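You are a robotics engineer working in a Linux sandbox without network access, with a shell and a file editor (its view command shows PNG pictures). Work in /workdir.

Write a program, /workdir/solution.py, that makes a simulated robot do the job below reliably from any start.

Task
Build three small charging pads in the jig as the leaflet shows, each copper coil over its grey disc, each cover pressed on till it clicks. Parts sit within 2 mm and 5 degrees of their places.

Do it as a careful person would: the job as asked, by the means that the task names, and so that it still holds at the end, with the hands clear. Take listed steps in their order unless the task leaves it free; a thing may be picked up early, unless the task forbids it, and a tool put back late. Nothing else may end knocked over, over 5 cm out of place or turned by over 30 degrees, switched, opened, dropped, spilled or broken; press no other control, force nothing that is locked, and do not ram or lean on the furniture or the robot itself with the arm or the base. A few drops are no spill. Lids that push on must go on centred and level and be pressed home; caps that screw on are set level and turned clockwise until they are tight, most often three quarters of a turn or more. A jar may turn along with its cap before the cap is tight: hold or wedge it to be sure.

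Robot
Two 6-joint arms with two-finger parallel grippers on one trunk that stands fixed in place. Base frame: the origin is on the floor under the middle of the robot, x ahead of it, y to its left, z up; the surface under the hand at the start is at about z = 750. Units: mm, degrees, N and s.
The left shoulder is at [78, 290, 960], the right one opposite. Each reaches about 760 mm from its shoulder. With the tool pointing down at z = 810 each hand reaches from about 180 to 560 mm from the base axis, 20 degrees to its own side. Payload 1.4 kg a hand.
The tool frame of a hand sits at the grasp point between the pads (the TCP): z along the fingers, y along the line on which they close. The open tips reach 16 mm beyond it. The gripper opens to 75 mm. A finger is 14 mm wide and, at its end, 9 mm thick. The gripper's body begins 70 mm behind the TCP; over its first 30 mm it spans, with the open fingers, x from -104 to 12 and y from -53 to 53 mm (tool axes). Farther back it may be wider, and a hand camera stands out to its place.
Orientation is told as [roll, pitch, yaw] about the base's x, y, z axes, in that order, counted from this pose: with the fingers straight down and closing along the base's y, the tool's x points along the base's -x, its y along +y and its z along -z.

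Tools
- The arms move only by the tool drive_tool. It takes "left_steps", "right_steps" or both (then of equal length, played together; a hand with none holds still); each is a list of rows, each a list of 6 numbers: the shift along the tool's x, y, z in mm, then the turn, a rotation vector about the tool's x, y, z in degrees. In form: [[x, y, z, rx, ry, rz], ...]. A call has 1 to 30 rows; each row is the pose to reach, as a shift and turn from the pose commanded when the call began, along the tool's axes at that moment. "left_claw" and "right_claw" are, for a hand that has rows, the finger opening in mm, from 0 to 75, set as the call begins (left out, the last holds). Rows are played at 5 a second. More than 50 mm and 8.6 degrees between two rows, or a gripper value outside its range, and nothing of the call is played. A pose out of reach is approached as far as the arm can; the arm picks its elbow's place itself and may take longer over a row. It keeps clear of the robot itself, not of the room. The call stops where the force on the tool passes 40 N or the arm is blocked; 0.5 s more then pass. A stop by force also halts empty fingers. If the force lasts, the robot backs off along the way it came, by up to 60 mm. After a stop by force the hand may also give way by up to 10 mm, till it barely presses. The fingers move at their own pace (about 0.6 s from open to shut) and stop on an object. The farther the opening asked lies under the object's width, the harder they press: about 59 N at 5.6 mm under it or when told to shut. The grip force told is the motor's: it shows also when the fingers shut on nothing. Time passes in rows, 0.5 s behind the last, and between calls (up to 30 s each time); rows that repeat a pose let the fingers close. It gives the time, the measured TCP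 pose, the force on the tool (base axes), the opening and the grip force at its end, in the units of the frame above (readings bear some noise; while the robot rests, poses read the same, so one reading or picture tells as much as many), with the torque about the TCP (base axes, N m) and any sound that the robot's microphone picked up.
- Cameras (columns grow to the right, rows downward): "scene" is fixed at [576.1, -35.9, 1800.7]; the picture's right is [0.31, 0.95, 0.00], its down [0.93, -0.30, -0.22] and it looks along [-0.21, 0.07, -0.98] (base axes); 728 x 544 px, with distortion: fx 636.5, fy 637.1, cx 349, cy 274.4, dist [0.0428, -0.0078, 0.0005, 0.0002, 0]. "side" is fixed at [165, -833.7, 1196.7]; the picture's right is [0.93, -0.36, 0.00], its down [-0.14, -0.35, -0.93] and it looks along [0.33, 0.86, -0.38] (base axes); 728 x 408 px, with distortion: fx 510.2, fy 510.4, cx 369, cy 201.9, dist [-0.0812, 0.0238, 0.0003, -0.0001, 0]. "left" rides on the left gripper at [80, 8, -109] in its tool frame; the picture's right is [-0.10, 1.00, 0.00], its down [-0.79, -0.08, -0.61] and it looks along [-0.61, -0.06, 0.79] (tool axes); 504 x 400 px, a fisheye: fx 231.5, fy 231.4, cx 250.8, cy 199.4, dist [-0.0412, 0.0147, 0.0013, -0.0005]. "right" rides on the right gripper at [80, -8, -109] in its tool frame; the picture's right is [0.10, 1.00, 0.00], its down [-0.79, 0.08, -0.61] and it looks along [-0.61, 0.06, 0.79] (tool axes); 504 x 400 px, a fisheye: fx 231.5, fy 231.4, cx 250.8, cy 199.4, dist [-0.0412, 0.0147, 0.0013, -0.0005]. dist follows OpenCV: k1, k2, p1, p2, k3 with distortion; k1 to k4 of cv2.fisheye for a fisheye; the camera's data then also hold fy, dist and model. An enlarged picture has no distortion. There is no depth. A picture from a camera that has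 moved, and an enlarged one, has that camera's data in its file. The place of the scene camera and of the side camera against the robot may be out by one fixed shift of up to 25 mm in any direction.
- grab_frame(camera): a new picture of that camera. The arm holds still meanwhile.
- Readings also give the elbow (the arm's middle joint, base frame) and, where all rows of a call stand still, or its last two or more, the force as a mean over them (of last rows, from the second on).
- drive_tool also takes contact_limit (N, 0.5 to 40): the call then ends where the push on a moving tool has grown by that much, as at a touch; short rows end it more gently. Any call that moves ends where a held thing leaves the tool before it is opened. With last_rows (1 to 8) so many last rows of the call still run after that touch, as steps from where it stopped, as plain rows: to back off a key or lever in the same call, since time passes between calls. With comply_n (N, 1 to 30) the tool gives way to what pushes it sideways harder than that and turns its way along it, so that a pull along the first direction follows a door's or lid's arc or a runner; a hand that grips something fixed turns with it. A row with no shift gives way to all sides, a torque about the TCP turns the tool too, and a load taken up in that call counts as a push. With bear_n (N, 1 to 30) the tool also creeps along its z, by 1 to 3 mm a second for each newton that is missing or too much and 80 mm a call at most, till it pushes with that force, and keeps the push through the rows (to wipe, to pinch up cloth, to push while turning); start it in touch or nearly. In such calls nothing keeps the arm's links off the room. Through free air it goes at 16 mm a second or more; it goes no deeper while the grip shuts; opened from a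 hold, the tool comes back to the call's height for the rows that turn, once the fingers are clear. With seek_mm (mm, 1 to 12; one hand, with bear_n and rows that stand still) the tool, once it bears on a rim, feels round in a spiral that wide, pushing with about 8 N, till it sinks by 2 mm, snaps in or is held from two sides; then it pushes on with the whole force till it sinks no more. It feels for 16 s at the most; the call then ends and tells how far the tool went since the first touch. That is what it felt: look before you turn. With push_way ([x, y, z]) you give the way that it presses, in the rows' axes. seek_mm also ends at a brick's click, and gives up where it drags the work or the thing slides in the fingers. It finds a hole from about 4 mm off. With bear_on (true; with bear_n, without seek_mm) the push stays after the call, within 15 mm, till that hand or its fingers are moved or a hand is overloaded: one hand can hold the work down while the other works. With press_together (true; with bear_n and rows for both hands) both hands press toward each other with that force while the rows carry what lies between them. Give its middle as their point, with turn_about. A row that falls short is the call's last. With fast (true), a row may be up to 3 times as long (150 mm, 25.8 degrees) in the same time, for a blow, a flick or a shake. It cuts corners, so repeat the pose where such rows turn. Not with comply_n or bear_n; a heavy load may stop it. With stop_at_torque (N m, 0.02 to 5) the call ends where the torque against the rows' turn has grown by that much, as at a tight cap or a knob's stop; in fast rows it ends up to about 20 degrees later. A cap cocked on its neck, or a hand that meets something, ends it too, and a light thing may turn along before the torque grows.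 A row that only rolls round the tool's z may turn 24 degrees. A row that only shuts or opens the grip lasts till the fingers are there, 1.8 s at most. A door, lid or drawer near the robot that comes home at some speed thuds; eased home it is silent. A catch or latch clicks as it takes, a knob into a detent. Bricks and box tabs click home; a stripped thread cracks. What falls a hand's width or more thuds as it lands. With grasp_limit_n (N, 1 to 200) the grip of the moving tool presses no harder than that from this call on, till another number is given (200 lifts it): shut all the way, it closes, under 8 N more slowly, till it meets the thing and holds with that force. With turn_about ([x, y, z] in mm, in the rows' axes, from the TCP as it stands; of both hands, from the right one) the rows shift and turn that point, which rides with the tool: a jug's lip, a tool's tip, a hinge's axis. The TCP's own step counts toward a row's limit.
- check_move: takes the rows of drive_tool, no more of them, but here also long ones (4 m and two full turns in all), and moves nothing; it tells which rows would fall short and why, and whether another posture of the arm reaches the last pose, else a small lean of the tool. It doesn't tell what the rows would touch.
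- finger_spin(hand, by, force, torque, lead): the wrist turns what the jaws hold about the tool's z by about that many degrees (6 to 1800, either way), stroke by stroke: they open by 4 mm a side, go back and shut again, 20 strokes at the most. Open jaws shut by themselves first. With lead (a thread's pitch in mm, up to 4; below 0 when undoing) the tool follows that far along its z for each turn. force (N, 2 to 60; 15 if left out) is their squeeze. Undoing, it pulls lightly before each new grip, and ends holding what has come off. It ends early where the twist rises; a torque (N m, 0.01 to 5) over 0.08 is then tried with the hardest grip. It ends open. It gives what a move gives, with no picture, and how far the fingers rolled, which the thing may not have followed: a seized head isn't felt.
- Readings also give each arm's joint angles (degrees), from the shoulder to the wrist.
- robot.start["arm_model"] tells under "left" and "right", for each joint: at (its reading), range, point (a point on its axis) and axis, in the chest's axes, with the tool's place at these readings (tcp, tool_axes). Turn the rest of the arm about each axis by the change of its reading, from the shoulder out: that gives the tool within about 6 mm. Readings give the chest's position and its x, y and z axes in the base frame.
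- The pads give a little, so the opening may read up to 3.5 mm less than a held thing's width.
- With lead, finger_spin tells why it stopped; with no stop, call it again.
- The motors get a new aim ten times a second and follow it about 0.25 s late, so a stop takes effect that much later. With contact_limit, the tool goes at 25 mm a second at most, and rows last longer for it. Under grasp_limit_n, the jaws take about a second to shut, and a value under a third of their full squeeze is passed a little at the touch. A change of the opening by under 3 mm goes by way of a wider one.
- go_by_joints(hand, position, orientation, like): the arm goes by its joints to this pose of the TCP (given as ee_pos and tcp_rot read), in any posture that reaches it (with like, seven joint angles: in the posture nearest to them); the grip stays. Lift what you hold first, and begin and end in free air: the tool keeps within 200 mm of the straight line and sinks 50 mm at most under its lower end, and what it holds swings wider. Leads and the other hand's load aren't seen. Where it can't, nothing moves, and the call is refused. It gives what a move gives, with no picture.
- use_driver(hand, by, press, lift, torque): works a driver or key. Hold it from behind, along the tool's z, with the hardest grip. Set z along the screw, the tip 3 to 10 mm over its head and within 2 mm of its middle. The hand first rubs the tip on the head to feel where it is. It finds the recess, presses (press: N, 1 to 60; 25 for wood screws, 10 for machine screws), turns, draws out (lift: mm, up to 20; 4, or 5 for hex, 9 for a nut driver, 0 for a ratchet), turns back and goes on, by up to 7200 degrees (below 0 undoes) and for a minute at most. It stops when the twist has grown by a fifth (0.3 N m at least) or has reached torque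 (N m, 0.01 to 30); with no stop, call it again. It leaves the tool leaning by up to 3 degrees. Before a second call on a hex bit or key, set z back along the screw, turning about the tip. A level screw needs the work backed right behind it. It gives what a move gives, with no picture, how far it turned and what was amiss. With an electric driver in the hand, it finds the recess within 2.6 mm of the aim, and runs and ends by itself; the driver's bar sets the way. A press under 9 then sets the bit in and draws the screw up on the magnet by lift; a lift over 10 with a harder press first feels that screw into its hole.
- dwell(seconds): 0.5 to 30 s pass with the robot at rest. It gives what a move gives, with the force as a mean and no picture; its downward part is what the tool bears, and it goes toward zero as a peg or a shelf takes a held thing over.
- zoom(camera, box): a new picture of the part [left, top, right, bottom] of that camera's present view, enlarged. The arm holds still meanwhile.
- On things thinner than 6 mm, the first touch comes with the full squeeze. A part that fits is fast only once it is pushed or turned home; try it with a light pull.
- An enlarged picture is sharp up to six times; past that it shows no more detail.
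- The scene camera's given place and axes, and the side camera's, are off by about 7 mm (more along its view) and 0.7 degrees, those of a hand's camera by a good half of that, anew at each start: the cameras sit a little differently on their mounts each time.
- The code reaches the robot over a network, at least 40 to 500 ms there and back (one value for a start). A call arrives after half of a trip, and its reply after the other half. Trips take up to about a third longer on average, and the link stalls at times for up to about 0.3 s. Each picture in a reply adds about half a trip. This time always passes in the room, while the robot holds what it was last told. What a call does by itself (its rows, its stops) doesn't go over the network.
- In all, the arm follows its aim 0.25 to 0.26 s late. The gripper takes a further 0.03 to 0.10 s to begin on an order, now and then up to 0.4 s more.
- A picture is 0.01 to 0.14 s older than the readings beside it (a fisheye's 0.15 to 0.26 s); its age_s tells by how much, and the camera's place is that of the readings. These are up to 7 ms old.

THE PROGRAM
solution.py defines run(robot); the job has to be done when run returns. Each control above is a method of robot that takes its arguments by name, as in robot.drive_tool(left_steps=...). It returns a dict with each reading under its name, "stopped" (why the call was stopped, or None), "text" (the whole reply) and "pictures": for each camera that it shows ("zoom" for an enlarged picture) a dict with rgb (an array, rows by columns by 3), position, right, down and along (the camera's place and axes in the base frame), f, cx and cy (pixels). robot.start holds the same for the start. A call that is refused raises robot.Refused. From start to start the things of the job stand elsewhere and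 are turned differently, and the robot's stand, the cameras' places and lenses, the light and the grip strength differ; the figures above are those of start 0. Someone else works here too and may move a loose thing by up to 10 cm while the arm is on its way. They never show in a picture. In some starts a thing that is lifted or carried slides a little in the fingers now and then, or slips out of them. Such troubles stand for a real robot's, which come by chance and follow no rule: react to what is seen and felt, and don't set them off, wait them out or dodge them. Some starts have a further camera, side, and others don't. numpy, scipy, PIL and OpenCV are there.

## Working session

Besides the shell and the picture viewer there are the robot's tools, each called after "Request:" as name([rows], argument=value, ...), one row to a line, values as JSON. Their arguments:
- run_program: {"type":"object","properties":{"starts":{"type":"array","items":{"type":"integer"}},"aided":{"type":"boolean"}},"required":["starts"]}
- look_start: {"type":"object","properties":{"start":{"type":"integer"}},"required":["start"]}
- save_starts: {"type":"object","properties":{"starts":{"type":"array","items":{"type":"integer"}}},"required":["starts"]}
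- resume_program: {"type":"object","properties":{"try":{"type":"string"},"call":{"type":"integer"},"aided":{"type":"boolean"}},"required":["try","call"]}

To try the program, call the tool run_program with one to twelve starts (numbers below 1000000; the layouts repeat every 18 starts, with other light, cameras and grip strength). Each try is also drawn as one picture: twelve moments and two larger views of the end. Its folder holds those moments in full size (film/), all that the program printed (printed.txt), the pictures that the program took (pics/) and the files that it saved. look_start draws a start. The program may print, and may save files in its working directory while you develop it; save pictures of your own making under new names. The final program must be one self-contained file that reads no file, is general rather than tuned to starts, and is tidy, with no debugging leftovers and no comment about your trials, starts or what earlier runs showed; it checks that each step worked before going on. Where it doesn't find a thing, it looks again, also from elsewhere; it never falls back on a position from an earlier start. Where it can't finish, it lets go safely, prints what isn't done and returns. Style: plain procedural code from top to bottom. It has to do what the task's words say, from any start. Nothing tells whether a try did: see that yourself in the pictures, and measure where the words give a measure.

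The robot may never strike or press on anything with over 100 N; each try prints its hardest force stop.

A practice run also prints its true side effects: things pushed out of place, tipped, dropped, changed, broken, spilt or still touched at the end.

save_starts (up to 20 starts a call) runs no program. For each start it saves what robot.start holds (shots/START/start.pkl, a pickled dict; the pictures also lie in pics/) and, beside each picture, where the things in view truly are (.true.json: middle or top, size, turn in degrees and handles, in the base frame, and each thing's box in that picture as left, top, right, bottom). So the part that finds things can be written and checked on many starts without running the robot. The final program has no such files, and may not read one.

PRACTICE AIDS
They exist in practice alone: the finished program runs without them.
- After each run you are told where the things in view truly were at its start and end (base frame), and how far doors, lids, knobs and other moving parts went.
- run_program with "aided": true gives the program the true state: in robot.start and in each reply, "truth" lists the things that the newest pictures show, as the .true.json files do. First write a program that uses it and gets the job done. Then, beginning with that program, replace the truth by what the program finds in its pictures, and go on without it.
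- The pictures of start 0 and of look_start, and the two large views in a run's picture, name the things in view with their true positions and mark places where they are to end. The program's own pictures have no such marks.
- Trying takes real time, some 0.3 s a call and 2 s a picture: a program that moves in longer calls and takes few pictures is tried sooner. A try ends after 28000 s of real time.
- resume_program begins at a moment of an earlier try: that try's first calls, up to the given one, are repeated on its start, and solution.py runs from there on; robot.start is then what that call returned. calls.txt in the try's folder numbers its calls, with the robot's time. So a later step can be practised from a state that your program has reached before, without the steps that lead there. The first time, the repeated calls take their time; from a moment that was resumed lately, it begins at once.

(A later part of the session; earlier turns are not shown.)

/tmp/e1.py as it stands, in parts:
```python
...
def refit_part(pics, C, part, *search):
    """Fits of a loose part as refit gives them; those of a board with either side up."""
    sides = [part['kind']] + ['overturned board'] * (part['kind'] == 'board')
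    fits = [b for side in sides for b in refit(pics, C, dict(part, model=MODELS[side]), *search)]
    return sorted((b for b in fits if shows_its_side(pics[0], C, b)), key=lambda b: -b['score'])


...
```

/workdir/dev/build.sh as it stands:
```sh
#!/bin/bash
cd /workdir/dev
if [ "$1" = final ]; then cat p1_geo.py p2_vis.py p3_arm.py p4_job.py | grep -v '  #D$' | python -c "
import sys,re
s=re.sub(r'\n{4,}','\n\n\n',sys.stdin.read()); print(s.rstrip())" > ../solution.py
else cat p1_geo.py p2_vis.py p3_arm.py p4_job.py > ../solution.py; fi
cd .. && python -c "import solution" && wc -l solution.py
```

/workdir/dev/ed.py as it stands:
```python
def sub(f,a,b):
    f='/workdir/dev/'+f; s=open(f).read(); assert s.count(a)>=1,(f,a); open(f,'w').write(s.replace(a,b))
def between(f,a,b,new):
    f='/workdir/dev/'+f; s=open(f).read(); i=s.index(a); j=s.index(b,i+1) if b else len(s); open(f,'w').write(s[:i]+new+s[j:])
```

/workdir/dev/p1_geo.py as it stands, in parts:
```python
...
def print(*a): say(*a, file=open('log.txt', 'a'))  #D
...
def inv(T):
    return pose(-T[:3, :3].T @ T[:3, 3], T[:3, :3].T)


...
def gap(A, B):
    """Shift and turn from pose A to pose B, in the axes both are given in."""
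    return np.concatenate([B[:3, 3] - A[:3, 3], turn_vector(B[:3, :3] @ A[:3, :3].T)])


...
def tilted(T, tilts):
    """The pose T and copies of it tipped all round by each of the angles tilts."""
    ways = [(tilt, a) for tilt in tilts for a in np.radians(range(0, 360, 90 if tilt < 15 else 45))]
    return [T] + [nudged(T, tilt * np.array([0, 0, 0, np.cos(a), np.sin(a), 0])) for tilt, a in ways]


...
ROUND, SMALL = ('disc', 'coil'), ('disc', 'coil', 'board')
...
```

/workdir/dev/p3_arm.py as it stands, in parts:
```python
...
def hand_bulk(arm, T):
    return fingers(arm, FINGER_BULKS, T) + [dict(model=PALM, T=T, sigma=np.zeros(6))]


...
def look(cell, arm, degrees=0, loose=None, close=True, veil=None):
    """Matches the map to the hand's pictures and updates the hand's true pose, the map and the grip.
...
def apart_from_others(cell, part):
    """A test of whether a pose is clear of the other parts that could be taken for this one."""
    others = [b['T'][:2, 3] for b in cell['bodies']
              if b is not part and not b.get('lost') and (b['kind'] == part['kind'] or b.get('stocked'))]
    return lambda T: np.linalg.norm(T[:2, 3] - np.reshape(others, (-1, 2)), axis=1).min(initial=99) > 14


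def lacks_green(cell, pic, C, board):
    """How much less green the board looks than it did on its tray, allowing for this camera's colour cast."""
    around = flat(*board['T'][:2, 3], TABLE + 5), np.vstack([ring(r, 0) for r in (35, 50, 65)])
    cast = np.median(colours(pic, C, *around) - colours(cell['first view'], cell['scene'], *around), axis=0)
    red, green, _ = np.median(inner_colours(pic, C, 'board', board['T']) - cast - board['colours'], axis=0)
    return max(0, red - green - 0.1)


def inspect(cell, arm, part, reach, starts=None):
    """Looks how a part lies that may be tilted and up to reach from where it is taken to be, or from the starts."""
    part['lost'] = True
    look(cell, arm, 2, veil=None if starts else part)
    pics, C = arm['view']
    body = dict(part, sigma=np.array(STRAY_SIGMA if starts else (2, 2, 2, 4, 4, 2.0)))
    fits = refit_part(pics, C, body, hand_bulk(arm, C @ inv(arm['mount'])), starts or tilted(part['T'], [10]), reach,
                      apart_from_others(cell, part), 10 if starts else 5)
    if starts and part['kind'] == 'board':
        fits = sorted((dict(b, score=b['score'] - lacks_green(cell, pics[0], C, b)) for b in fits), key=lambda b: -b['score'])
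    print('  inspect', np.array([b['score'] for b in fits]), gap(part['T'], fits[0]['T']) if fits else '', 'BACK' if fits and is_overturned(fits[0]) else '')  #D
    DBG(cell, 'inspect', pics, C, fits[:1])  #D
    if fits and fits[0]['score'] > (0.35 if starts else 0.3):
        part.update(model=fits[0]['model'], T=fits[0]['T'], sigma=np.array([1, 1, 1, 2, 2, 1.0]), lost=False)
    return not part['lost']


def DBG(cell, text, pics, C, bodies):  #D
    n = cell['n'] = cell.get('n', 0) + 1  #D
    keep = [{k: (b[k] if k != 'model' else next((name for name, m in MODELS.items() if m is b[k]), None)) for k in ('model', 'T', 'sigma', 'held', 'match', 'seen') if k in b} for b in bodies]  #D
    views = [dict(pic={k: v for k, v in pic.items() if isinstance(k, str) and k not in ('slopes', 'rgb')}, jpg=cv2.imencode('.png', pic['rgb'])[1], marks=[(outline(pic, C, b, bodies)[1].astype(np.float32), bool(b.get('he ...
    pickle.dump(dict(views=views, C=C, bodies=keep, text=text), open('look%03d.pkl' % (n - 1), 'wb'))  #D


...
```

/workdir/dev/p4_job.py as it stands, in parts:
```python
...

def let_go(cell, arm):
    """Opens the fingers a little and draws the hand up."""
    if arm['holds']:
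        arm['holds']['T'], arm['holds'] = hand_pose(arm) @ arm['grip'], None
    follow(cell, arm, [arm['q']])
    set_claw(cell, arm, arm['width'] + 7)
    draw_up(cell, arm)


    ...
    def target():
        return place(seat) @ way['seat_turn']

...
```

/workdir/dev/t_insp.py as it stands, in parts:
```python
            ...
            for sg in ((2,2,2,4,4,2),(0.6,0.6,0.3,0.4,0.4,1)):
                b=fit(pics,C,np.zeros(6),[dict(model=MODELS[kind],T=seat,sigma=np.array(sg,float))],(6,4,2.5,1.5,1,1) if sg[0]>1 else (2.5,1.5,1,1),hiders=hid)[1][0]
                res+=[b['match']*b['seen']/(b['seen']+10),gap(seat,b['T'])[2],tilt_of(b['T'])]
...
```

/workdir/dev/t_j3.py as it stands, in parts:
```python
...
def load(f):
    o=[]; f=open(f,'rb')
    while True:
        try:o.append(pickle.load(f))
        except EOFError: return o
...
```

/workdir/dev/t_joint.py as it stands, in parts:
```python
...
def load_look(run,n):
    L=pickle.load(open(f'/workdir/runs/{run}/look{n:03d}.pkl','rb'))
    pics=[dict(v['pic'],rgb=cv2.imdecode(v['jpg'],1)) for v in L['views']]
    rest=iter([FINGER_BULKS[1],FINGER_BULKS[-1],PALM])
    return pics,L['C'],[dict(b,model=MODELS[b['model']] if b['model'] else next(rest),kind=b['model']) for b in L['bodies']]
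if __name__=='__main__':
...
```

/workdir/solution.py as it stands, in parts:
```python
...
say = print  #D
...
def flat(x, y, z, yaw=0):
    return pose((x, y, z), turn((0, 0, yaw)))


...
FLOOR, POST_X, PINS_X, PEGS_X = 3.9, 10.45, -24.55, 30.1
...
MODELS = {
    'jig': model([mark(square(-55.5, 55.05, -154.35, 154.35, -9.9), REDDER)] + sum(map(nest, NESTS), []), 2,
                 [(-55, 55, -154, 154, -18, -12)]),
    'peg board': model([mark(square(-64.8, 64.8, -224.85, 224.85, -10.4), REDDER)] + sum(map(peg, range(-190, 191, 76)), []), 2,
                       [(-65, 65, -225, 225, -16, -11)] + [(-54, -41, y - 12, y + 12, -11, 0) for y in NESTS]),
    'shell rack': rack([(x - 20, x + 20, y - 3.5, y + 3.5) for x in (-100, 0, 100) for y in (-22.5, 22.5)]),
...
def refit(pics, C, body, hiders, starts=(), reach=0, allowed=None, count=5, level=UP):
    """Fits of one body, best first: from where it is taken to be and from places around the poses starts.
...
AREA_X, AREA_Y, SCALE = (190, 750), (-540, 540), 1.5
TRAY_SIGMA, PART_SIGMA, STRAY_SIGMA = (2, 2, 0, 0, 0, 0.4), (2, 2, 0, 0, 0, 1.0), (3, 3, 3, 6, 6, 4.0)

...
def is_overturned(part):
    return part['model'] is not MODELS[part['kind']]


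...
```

```bash
cd /workdir/dev; sed -i "s/kind=b\['model'\]) for b in L\['bodies'\]\]/kind=b['model']) for b in L['bodies'] if b['model'] or b.get('held')]/" t_joint.py; export OMP_NUM_THREADS=1; (python t_insp.py /tmp/i1.pkl ../runs/033_* ../runs/026_* & python t_insp.py /tmp/i2.pkl ../runs/028_* ../runs/029_*; wait); cat > t_insp2.py <<'E'
import pickle,numpy as np
R=pickle.load(open('/tmp/i1.pkl','rb'))+pickle.load(open('/tmp/i2.pkl','rb'))
home=dict(disc=773,coil=775,board=774)
print(len(R))
for r in R:
    ok=r[3]==home[r[2]] and r[4]<=1
    alarm=r[6]+0.3*r[7]>2.6 or r[7]>5.5
    if not ok or alarm or r[11]<r[5]-0.1: print(r[0][1:3],r[0][9:],r[1],r[2],'true',r[3],r[4],'OK ' if ok else 'BAD','| best %.2f z%.1f t%.1f | free %.2f z%.1f t%.1f | tight %.2f z%.1f t%.1f'%r[5:])
for k in home:
    d=np.array([r[11]-r[5] for r in R if r[2]==k and r[3]==home[k] and r[4]<=1]); print(k,len(d),np.percentile(d,(0,5,25,50,75,100)).round(2))
E
python t_insp2.py
```

```text
402
33 69 70 disc true 773 0.0 OK  | best 0.32 z4.1 t5.8 | free 0.34 z-0.3 t3.8 | tight 0.34 z-0.1 t0.3
33 70 89 disc true 773 0.0 OK  | best 0.35 z1.8 t5.9 | free 0.37 z0.3 t4.1 | tight 0.36 z0.0 t0.2
33 70 105 disc true 773 0.0 OK  | best 0.33 z3.4 t6.3 | free 0.36 z0.0 t2.8 | tight 0.38 z-0.2 t0.1
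33 74 61 disc true 773 0.0 OK  | best 0.42 z1.6 t5.5 | free 0.42 z1.2 t5.7 | tight 0.42 z-0.1 t0.2
33 75 99 disc true 773 0.0 OK  | best 0.37 z4.1 t7.6 | free 0.39 z-0.1 t2.3 | tight 0.40 z-0.0 t0.1
26 37 108 disc true 773 0.0 OK  | best 0.32 z3.8 t7.1 | free 0.35 z-0.3 t1.9 | tight 0.35 z-0.0 t0.2
26 37 148 coil true 778 9.0 BAD | best 0.52 z3.2 t8.0 | free 0.52 z3.0 t7.9 | tight 0.22 z0.8 t0.4
26 39 99 disc true 773 0.0 OK  | best 0.36 z1.9 t5.0 | free 0.40 z-0.5 t2.4 | tight 0.41 z-0.1 t0.1
28 38 64 disc true 773 0.0 OK  | best 0.38 z1.0 t5.5 | free 0.38 z0.8 t5.6 | tight 0.36 z-0.1 t0.2
28 41 120 coil true 778 9.0 BAD | best 0.53 z3.1 t7.8 | free 0.53 z3.0 t7.7 | tight 0.21 z0.6 t0.1
28 52 105 disc true 773 0.0 OK  | best 0.33 z6.3 t7.7 | free 0.39 z-0.2 t0.3 | tight 0.38 z0.0 t0.1
28 52 127 disc true 773 0.0 OK  | best 0.34 z3.2 t6.0 | free 0.37 z-0.4 t0.4 | tight 0.37 z-0.1 t0.1
29 54 124 disc true 773 0.0 OK  | best 0.36 z3.2 t6.4 | free 0.39 z0.0 t1.4 | tight 0.40 z-0.0 t0.1
29 55 77 disc true 773 0.0 OK  | best 0.40 z1.8 t5.7 | free 0.40 z0.5 t3.9 | tight 0.41 z0.0 t0.1
29 55 122 disc true 773 0.0 OK  | best 0.38 z5.4 t8.8 | free 0.44 z-0.3 t0.6 | tight 0.44 z-0.0 t0.2
29 58 138 coil true 778 9.0 BAD | best 0.56 z3.6 t8.3 | free 0.56 z3.3 t8.1 | tight 0.15 z0.3 t0.1
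29 58 204 board true 780 0.0 BAD | best 0.55 z5.8 t0.2 | free 0.55 z5.5 t0.3 | tight 0.09 z-0.0 t0.1
29 59 366 board true 777 10.0 BAD | best 0.64 z2.0 t11.2 | free 0.64 z1.9 t11.2 | tight 0.46 z0.7 t0.3
29 59 378 board true 777 10.0 BAD | best 0.64 z1.8 t11.3 | free 0.64 z1.7 t11.4 | tight 0.43 z0.4 t0.2
29 59 388 board true 778 0.0 BAD | best 0.64 z1.8 t11.5 | free 0.64 z1.7 t11.5 | tight 0.44 z0.5 t0.2
29 59 403 board true 778 1.0 BAD | best 0.64 z1.9 t11.4 | free 0.64 z1.8 t11.5 | tight 0.46 z0.6 t0.3
29 59 414 board true 783 0.0 BAD | best 0.64 z2.0 t11.3 | free 0.64 z1.8 t11.4 | tight 0.46 z0.7 t0.3
29 59 425 board true 783 0.0 BAD | best 0.64 z2.0 t11.2 | free 0.64 z1.9 t11.2 | tight 0.46 z0.7 t0.3
29 59 440 board true 782 0.0 BAD | best 0.64 z2.0 t11.4 | free 0.64 z1.9 t11.5 | tight 0.44 z0.6 t0.4
29 59 452 board true 778 2.0 BAD | best 0.64 z2.1 t11.3 | free 0.64 z2.0 t11.2 | tight 0.42 z0.4 t0.2
29 59 470 board true 782 1.0 BAD | best 0.64 z2.0 t11.2 | free 0.64 z1.9 t11.3 | tight 0.42 z0.5 t0.2
29 59 485 board true 783 0.0 BAD | best 0.63 z2.0 t11.4 | free 0.63 z1.8 t11.5 | tight 0.45 z0.7 t0.3
29 59 497 board true 789 1.0 BAD | best 0.63 z2.0 t11.2 | free 0.63 z1.9 t11.2 | tight 0.45 z0.6 t0.3
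29 61 87 disc true 773 0.0 OK  | best 0.37 z1.3 t6.2 | free 0.36 z1.3 t6.1 | tight 0.36 z-0.2 t0.2
29 61 359 board true 773 167.0 BAD | best 0.45 z2.4 t13.2 | free 0.46 z2.3 t13.3 | tight 0.29 z0.1 t0.2
29 61 372 board true 773 167.0 BAD | best 0.45 z1.8 t13.1 | free 0.45 z1.8 t12.8 | tight 0.28 z0.4 t0.3
29 61 382 board true 781 179.0 BAD | best 0.45 z1.8 t13.0 | free 0.45 z1.7 t12.8 | tight 0.29 z0.3 t0.2
29 61 393 board true 774 180.0 BAD | best 0.45 z2.0 t12.6 | free 0.45 z1.9 t12.5 | tight 0.29 z0.4 t0.2
29 61 406 board true 776 179.0 BAD | best 0.45 z1.8 t13.0 | free 0.45 z1.8 t12.5 | tight 0.28 z0.4 t0.2
29 61 420 board true 781 180.0 BAD | best 0.44 z1.9 t12.9 | free 0.44 z1.8 t12.7 | tight 0.28 z0.4 t0.2
29 61 432 board true 781 179.0 BAD | best 0.44 z1.9 t12.6 | free 0.44 z1.9 t12.5 | tight 0.28 z0.4 t0.2
29 61 450 board true 775 177.0 BAD | best 0.44 z1.5 t13.2 | free 0.44 z1.5 t13.1 | tight 0.27 z0.3 t0.2
29 61 464 board true 780 180.0 BAD | best 0.45 z1.7 t13.2 | free 0.45 z1.8 t12.7 | tight 0.29 z0.4 t0.3
29 61 481 board true 781 180.0 BAD | best 0.45 z1.8 t13.5 | free 0.45 z1.7 t13.1 | tight 0.30 z0.4 t0.4
29 62 108 disc true 773 0.0 OK  | best 0.36 z4.6 t7.7 | free 0.43 z0.0 t0.1 | tight 0.43 z0.0 t0.1
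29 64 225 board true 773 167.0 BAD | best 0.45 z1.7 t12.9 | free 0.46 z1.7 t14.8 | tight 0.31 z0.4 t0.3
29 64 236 board true 774 180.0 BAD | best 0.46 z1.6 t14.3 | free 0.46 z1.6 t13.8 | tight 0.31 z0.4 t0.3
29 64 246 board true 773 167.0 BAD | best 0.46 z1.5 t13.9 | free 0.46 z1.5 t13.5 | tight 0.31 z0.3 t0.2
29 64 257 board true 774 179.0 BAD | best 0.45 z1.5 t13.6 | free 0.46 z1.5 t14.2 | tight 0.30 z0.4 t0.4
29 64 271 board true 774 178.0 BAD | best 0.45 z1.7 t13.3 | free 0.42 z1.6 t9.0 | tight 0.31 z0.3 t0.3
29 64 283 board true 780 179.0 BAD | best 0.47 z1.4 t15.8 | free 0.46 z1.5 t14.0 | tight 0.31 z0.4 t0.3
29 64 294 board true 774 179.0 BAD | best 0.45 z1.4 t13.1 | free 0.45 z1.4 t13.2 | tight 0.30 z0.3 t0.2
29 64 305 board true 774 179.0 BAD | best 0.47 z1.6 t13.9 | free 0.47 z1.5 t13.6 | tight 0.31 z0.4 t0.4
29 64 315 board true 786 180.0 BAD | best 0.46 z1.5 t13.9 | free 0.46 z1.5 t13.5 | tight 0.31 z0.4 t0.2
29 64 326 board true 780 179.0 BAD | best 0.47 z1.5 t15.2 | free 0.47 z1.5 t14.2 | tight 0.32 z0.3 t0.3
29 64 337 board true 780 179.0 BAD | best 0.46 z1.4 t12.9 | free 0.46 z1.3 t13.1 | tight 0.31 z0.3 t0.1
29 65 125 disc true 773 0.0 OK  | best 0.33 z7.4 t9.3 | free 0.42 z-1.9 t0.6 | tight 0.40 z-0.6 t0.3
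disc 127 [-0.06 -0.03 -0.02 -0.01  0.    0.07]
coil 125 [-0.04 -0.03 -0.02 -0.01 -0.    0.01]
board 114 [-0.01 -0.   -0.   -0.    0.    0.02]
```

```bash
cd /workdir/dev; python - <<'E'
from ed import *
between('p3_arm.py','def inspect(','def DBG(','''def inspect(cell, arm, part, reach, starts=None, seated=None):
    """Looks how a part lies that may be tilted and up to reach from where it is taken to be, or from the starts.

    The pose seated, where one is given, is preferred to any that matches little better.
    """
    part['lost'] = True
    look(cell, arm, 2, veil=None if starts else part)
    pics, C = arm['view']
    body, bulk = dict(part, sigma=np.array(STRAY_SIGMA if starts else (2, 2, 2, 4, 4, 2.0))), hand_bulk(arm, C @ inv(arm['mount']))
    fits = refit_part(pics, C, body, bulk, starts or tilted(part['T'], [10]), reach, apart_from_others(cell, part), 10 if starts else 5)
    if starts and part['kind'] == 'board':
        fits = sorted((dict(b, score=b['score'] - lacks_green(cell, pics[0], C, b)) for b in fits), key=lambda b: -b['score'])
    if seated is not None:
        snug = refit(pics, C, dict(part, T=seated, sigma=np.array(SEATED_SIGMA)), bulk)
        fits = [b for b in snug if all(b['score'] > other['score'] - 0.07 for other in fits)] + fits
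    print('  inspect', np.array([b['score'] for b in fits]), gap(part['T'], fits[0]['T']) if fits else '', 'BACK' if fits and is_overturned(fits[0]) else '')  #D
    DBG(cell, 'inspect', pics, C, fits[:1])  #D
    if fits and fits[0]['score'] > (0.35 if starts else 0.3):
        part.update(model=fits[0]['model'], T=fits[0]['T'], sigma=np.array([1, 1, 1, 2, 2, 1.0]), lost=False)
    return not part['lost']


''')
sub('p2_vis.py',"TRAY_SIGMA, PART_SIGMA, STRAY_SIGMA = (2, 2, 0, 0, 0, 0.4), (2, 2, 0, 0, 0, 1.0), (3, 3, 3, 6, 6, 4.0)","TRAY_SIGMA, PART_SIGMA = (2, 2, 0, 0, 0, 0.4), (2, 2, 0, 0, 0, 1.0)\nSTRAY_SIGMA, SEATED_SIGMA = (3, 3, 3, 6, 6, 4.0), (0.6, 0.6, 0.3, 0.4, 0.4, 1.0)")
sub('p4_job.py',"""            let_go(cell, arm)
    if not part.get('lost'):
        inspect(cell, arm, part, 10)
""","""            let_go(cell, arm)
    if not part.get('lost'):
        inspect(cell, arm, part, 10, seated=target() if part['kind'] in ROUND else None)
""")
E
./build.sh; sed -i 's/(6,4,2.5,1.5,1,1) if sg\[0\]>1 else (2.5,1.5,1,1)/(6,4,2.5,1.5,1,1)/' t_insp.py; export OMP_NUM_THREADS=1; (python t_insp.py /tmp/i1.pkl ../runs/033_* ../runs/026_* & python t_insp.py /tmp/i2.pkl ../runs/028_* ../runs/029_*; wait); python t_insp2.py | grep -v "board true"
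```

```text
1836 solution.py
402
33 69 70 disc true 773 0.0 OK  | best 0.32 z4.1 t5.8 | free 0.34 z-0.3 t3.8 | tight 0.34 z-0.1 t0.3
33 70 89 disc true 773 0.0 OK  | best 0.35 z1.8 t5.9 | free 0.37 z0.3 t4.1 | tight 0.36 z0.0 t0.2
33 70 105 disc true 773 0.0 OK  | best 0.33 z3.4 t6.3 | free 0.36 z0.0 t2.8 | tight 0.38 z-0.2 t0.1
33 74 61 disc true 773 0.0 OK  | best 0.42 z1.6 t5.5 | free 0.42 z1.2 t5.7 | tight 0.42 z-0.1 t0.2
33 75 99 disc true 773 0.0 OK  | best 0.37 z4.1 t7.6 | free 0.39 z-0.1 t2.3 | tight 0.40 z-0.0 t0.1
26 37 108 disc true 773 0.0 OK  | best 0.32 z3.8 t7.1 | free 0.35 z-0.3 t1.9 | tight 0.35 z-0.0 t0.2
26 37 148 coil true 778 9.0 BAD | best 0.52 z3.2 t8.0 | free 0.52 z3.0 t7.9 | tight 0.22 z0.7 t0.2
26 39 99 disc true 773 0.0 OK  | best 0.36 z1.9 t5.0 | free 0.40 z-0.5 t2.4 | tight 0.41 z-0.1 t0.1
28 38 64 disc true 773 0.0 OK  | best 0.38 z1.0 t5.5 | free 0.38 z0.8 t5.6 | tight 0.36 z-0.1 t0.2
28 41 120 coil true 778 9.0 BAD | best 0.53 z3.1 t7.8 | free 0.53 z3.0 t7.7 | tight 0.23 z0.8 t0.2
28 52 105 disc true 773 0.0 OK  | best 0.33 z6.3 t7.7 | free 0.39 z-0.2 t0.3 | tight 0.38 z0.0 t0.1
28 52 127 disc true 773 0.0 OK  | best 0.34 z3.2 t6.0 | free 0.37 z-0.4 t0.4 | tight 0.37 z-0.1 t0.1
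29 54 124 disc true 773 0.0 OK  | best 0.36 z3.2 t6.4 | free 0.39 z0.0 t1.4 | tight 0.40 z-0.0 t0.1
29 55 77 disc true 773 0.0 OK  | best 0.40 z1.8 t5.7 | free 0.40 z0.5 t3.9 | tight 0.41 z0.0 t0.1
29 55 122 disc true 773 0.0 OK  | best 0.38 z5.4 t8.8 | free 0.44 z-0.3 t0.6 | tight 0.43 z-0.0 t0.2
29 58 138 coil true 778 9.0 BAD | best 0.56 z3.6 t8.3 | free 0.56 z3.3 t8.1 | tight 0.34 z0.6 t0.5
29 61 87 disc true 773 0.0 OK  | best 0.37 z1.3 t6.2 | free 0.36 z1.3 t6.1 | tight 0.36 z-0.2 t0.2
29 62 108 disc true 773 0.0 OK  | best 0.36 z4.6 t7.7 | free 0.43 z0.0 t0.1 | tight 0.43 z0.0 t0.1
29 65 125 disc true 773 0.0 OK  | best 0.33 z7.4 t9.3 | free 0.42 z-1.9 t0.6 | tight 0.40 z-0.6 t0.3
disc 127 [-0.06 -0.03 -0.02 -0.01  0.    0.07]
coil 125 [-0.04 -0.03 -0.02 -0.01 -0.    0.01]
board 114 [-0.01 -0.   -0.   -0.    0.    0.02]
```

```bash
cd /workdir/dev; cat > t_empty.py <<'E'
import sys,glob,re,os
from t_joint import *
import solution
solution.print=lambda *a: None
S={'disc':[], 'coil':[]}
for d in sys.argv[1:]:
    run=d.rstrip('/').split('/')[-1]; kind=None
    for l in open(f'/workdir/runs/{run}/log.txt'):
        if l.startswith('=='): kind=l.split()[1]; closed=False
        if l.startswith('  down'): closed=True
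        if l.startswith('  look'): n=int(l.split()[1])
        if l.startswith('  inspect') and kind in ('shell','disc') and closed:
            closed=False
            pics,C,B=load_look(run,n); _,_,F=load_look(run,n+1)
            if not F: continue
            hid=[b for b in B if b.get('held')]
            new,seat=('disc',F[0]['T']@flat(POST_X,0,FLOOR)) if kind=='shell' else ('coil',flat(*F[0]['T'][:2,3],774))
            b=refit(pics,C,dict(model=MODELS[new],T=seat,sigma=np.array(SEATED_SIGMA)),hid)
            S[new].append(b[0]['score'] if b else 0)
for k,v in S.items(): say(k,np.sort(v)[::-1][:25])
E
OMP_NUM_THREADS=1 python t_empty.py ../runs/033_* ../runs/028_*
```

```text
disc [0.13 0.12 0.12 0.12 0.12 0.12 0.12 0.12 0.11 0.11 0.11 0.11 0.11 0.11 0.11 0.11 0.11 0.11 0.11 0.11 0.11 0.11 0.11 0.11 0.11]
coil [0.23 0.23 0.22 0.22 0.22 0.21 0.21 0.21 0.21 0.2  0.2  0.2  0.19 0.19 0.13 0.13 0.13 0.13 0.13 0.13 0.13 0.13 0.12 0.12 0.12]
```

```bash
cd /workdir/dev; ./build.sh final; cd ..; grep -n "#D\|pickle\|truth\|TEST\|DBG\|say(\|open(" solution.py; python - <<'E'
import ast,re,collections
src=open('solution.py').read(); tree=ast.parse(src)
loads=collections.Counter(n.id for n in ast.walk(tree) if isinstance(n,ast.Name) and isinstance(n.ctx,ast.Load))
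for n in tree.body:
    names=[n.name] if isinstance(n,ast.FunctionDef) else [t.id for x in getattr(n,'targets',[]) for t in ast.walk(x) if isinstance(t,ast.Name)]
    for k in names:
        if not loads[k]: print('unused global',k)
for f in ast.walk(tree):
    if isinstance(f,ast.FunctionDef):
        st={n.id for n in ast.walk(f) if isinstance(n,ast.Name) and isinstance(n.ctx,ast.Store)}|{a.arg for a in f.args.args}
        ld={n.id for n in ast.walk(f) if isinstance(n,ast.Name) and isinstance(n.ctx,ast.Load)}
        if st-ld-{'_'}: print(f.name,'unused',st-ld-{'_'})
keys=collections.Counter(re.findall(r"\['([a-z_ ]+)'\]|get\('([a-z_ ]+)'",src))
print([k for k,v in keys.items() if v==1])
L=[len(l) for l in src.splitlines()]; print(sum(x>120 for x in L),sum(x>130 for x in L),max(L))
E
grep -n "print(" solution.py
```

```text
1731 solution.py
unused global run
[('weight', ''), ('ball', ''), ('right', ''), ('down', ''), ('along', ''), ('cx', ''), ('cy', ''), ('holes', ''), ('', 'pics'), ('overturned board', ''), ('', 'tray'), ('arm_model', ''), ('chest position', ''), ('chest axes', ''), ('axis', ''), ('at', ''), ('point', ''), ('tcp', ''), ('tool_axes', ''), ('axes', ''), ('zero', ''), ('tool', ''), ('', 'text'), ('slip width', ''), ('', 'stocked'), ('shell', ''), ('x', ''), ('bulk', ''), ('missed', ''), ('board', ''), ('stops', '')]
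33 10 140
1718:        print('Nothing is built: the jig or a tray of parts is not to be seen.')
1723:        print('The robot refused a call:', refusal)
1731:        print(f'Pad {k + 1} is not done, it lacks: ' + ', '.join(missing) if missing else f'Pad {k + 1} is built.')
```

```bash
cd /workdir/dev; for f in p1_geo.py p2_vis.py p3_arm.py p4_job.py; do awk -v f=$f 'length>120 && !/  #D$/ {print f":"NR": "$0}' $f; done
```

```text
p1_geo.py:240:     'peg board': model([mark(square(-64.8, 64.8, -224.85, 224.85, -10.4), REDDER)] + sum(map(peg, range(-190, 191, 76)), []), 2,
p1_geo.py:246:                     mark(square(-50.4, -42.9, 0.75, 3.1, 2.63), LIGHT), mark(square(-50.4, -42.9, -3.1, -0.75, 2.63), LIGHT),
p1_geo.py:247:                     post(4.35, FLOOR, 9.9, 0.95, POST_X, 0, tone=DARK), post(1.4, FLOOR, 9.35, 1, PINS_X, 14, tone=DARK),
p1_geo.py:251:     'board': model(BARE_BOARD + [block(-8.1, -3.9, -5.5, 5.5, 1.43, 4.3, tone=REDDER), block(-2, 6, 0, 8, 1.43, 2.8, tone=DARK)], 1),
p2_vis.py:24:     even = cv2.GaussianBlur(img * copper[..., None], (0, 0), 3) / (cv2.GaussianBlur(copper, (0, 0), 3)[..., None] + 1e-6)
p2_vis.py:301:     places = [T for T in likely_poses(top, C, group, yaws, 8) if all(np.linalg.norm((b['T'] - T)[:2, 3]) > 60 for b in known)]
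p2_vis.py:321:     return np.exp(-(np.median(np.abs(inner_colours(pic, C, part['kind'], T) - part['colours']), axis=0).max() / 0.6) ** 2)
p2_vis.py:331:     return part['kind'] != 'board' or (np.ptp(np.percentile(shades, (8, 92), axis=0), axis=0).max() < 0.3) == is_overturned(part)
p2_vis.py:348:     slots = np.array([(part['tray']['T'] @ slot)[:2, 3] for kind, slot in part['tray']['slots'] if kind == part['kind']])
p2_vis.py:374:             part.update(sigma=np.array(PART_SIGMA), tray=group[0], stocked=True, colours=inner_colours(top, C, part['kind'], part['T']))
p3_arm.py:160:                                                        orientation=tool_angles(arm['aim']).tolist(), like=like.tolist()))
p3_arm.py:218:         rows = np.vstack([rows, path[-1] + middle + np.r_[0.5 * (band * sense)[:5], -WOBBLE * (sense[5] or 1)], path[-1] + middle])
p3_arm.py:338:     return [dict(model=models[s], T=T @ pose((0, s * (arm['width'] / 2 + 0.17), 0)), sigma=np.zeros(6)) for s in (1, -1)]
p3_arm.py:348:     fits = [fit(None, nudged(arm['mount'], np.r_[shift, 0, 0, 0]), (5, 5, 5, 0.3, 0.3, 0.3), bodies, (16, 10, 6, 4, 2, 1))
p3_arm.py:471:     body, bulk = dict(part, sigma=np.array(STRAY_SIGMA if starts else (2, 2, 2, 4, 4, 2.0))), hand_bulk(arm, C @ inv(arm['mount']))
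p3_arm.py:472:     fits = refit_part(pics, C, body, bulk, starts or tilted(part['T'], [10]), reach, apart_from_others(cell, part), 10 if starts else 5)
p3_arm.py:474:         fits = sorted((dict(b, score=b['score'] - lacks_green(cell, pics[0], C, b)) for b in fits), key=lambda b: -b['score'])
p4_job.py:88:     P = apply(T, np.vstack([(FINGER_END + (0, w / 2, 0)) * (1, s, 1) for s in (1, -1) for w in width + np.linspace(0, OPENING, 3)]))
p4_job.py:118:         holds += [(HOLDS[kind], 180, 0)] + [(SIDE_HOLD, skew, 2 + min(30, 140 * rolled + 30 * on_supports)) for skew in (90, -90)]
p4_job.py:120:     return [(hold, grip_pose(hold, pitch, skew), abs(pitch) + extra) for hold, skew, extra in holds for pitch in pitches]
p4_job.py:146:             ends = [(strain(cell, arm, target @ S @ way['G']) + k, S) for k, S in enumerate(like_turns(arm, kind, target, [0, 30]))]
p4_job.py:163:         if attempt == tries or not adjust(cell, arm, goal(), tolerance, hover) or not look(cell, arm) or arm['holds'] is not held:
p4_job.py:204:             and servo(cell, arm, lambda: goal(hover), (1.5, 1.0, 0.7 + 0.5 * (feel or stray), 0.8, 2, 2)) and in_sight()):
p4_job.py:308:         seated = any(cell['snaps'] > snaps or arm['holds'] and insert(cell, arm, target, way['G'], slack) for _ in range(2))
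p4_job.py:428:             if cell['snaps'] == before and look(cell, arm, 2) and servo(cell, arm, lambda: goal(6), (1.5, 1.5, 2, 2, 2, 6)):
p4_job.py:439:     """Hooks a far cover with shut fingers and slides it toward the robot, till it tips over its rail and faces the hand."""
p4_job.py:449:     leans = [(roll, turn((0, -roll, 0)) @ turn((0, 0, skew)) @ POINTING_DOWN) for roll in (20, 25, 30, 35) for skew in (90, -90)]
p4_job.py:459:             and move(cell, arm, behind(16), step=12) and look(cell, arm, 1.5) and servo(cell, arm, behind, (2.5, 3, 1.3, 3, 3, 4))):
p4_job.py:468:     inspect(cell, arm, cover, 14, [nudged(cover['T'], np.r_[0, 0, -a / 7, -a * rack['T'][:3, 1]]) for a in (0, 13, 17, 21)])
p4_job.py:536:     on_rails = part['kind'] == 'cover' and abs(x - round(x, -2)) < 20 and abs(x) < 120 and abs(y) < 30 and z > -3 and tilt_of(part['T']) < 6
p4_job.py:583:         if (not cover or part['clicked'] or gap(place(seat), part['T'])[2] < 0.4) and lies_on(part, seat, 1 + 0.3 * part['clicked']):
p4_job.py:638:             jump(cell, arm, posture(arm, nudged(rest_pose(arm), np.r_[shift * np.array([1, arm['side'], 1]), 0, 0, 0]))[0])
p4_job.py:649:     cell = dict(robot=robot, arms=[make_arm(robot.start, name) for name in ('left', 'right')], pads=[{}, {}, {}], snaps=0)
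```

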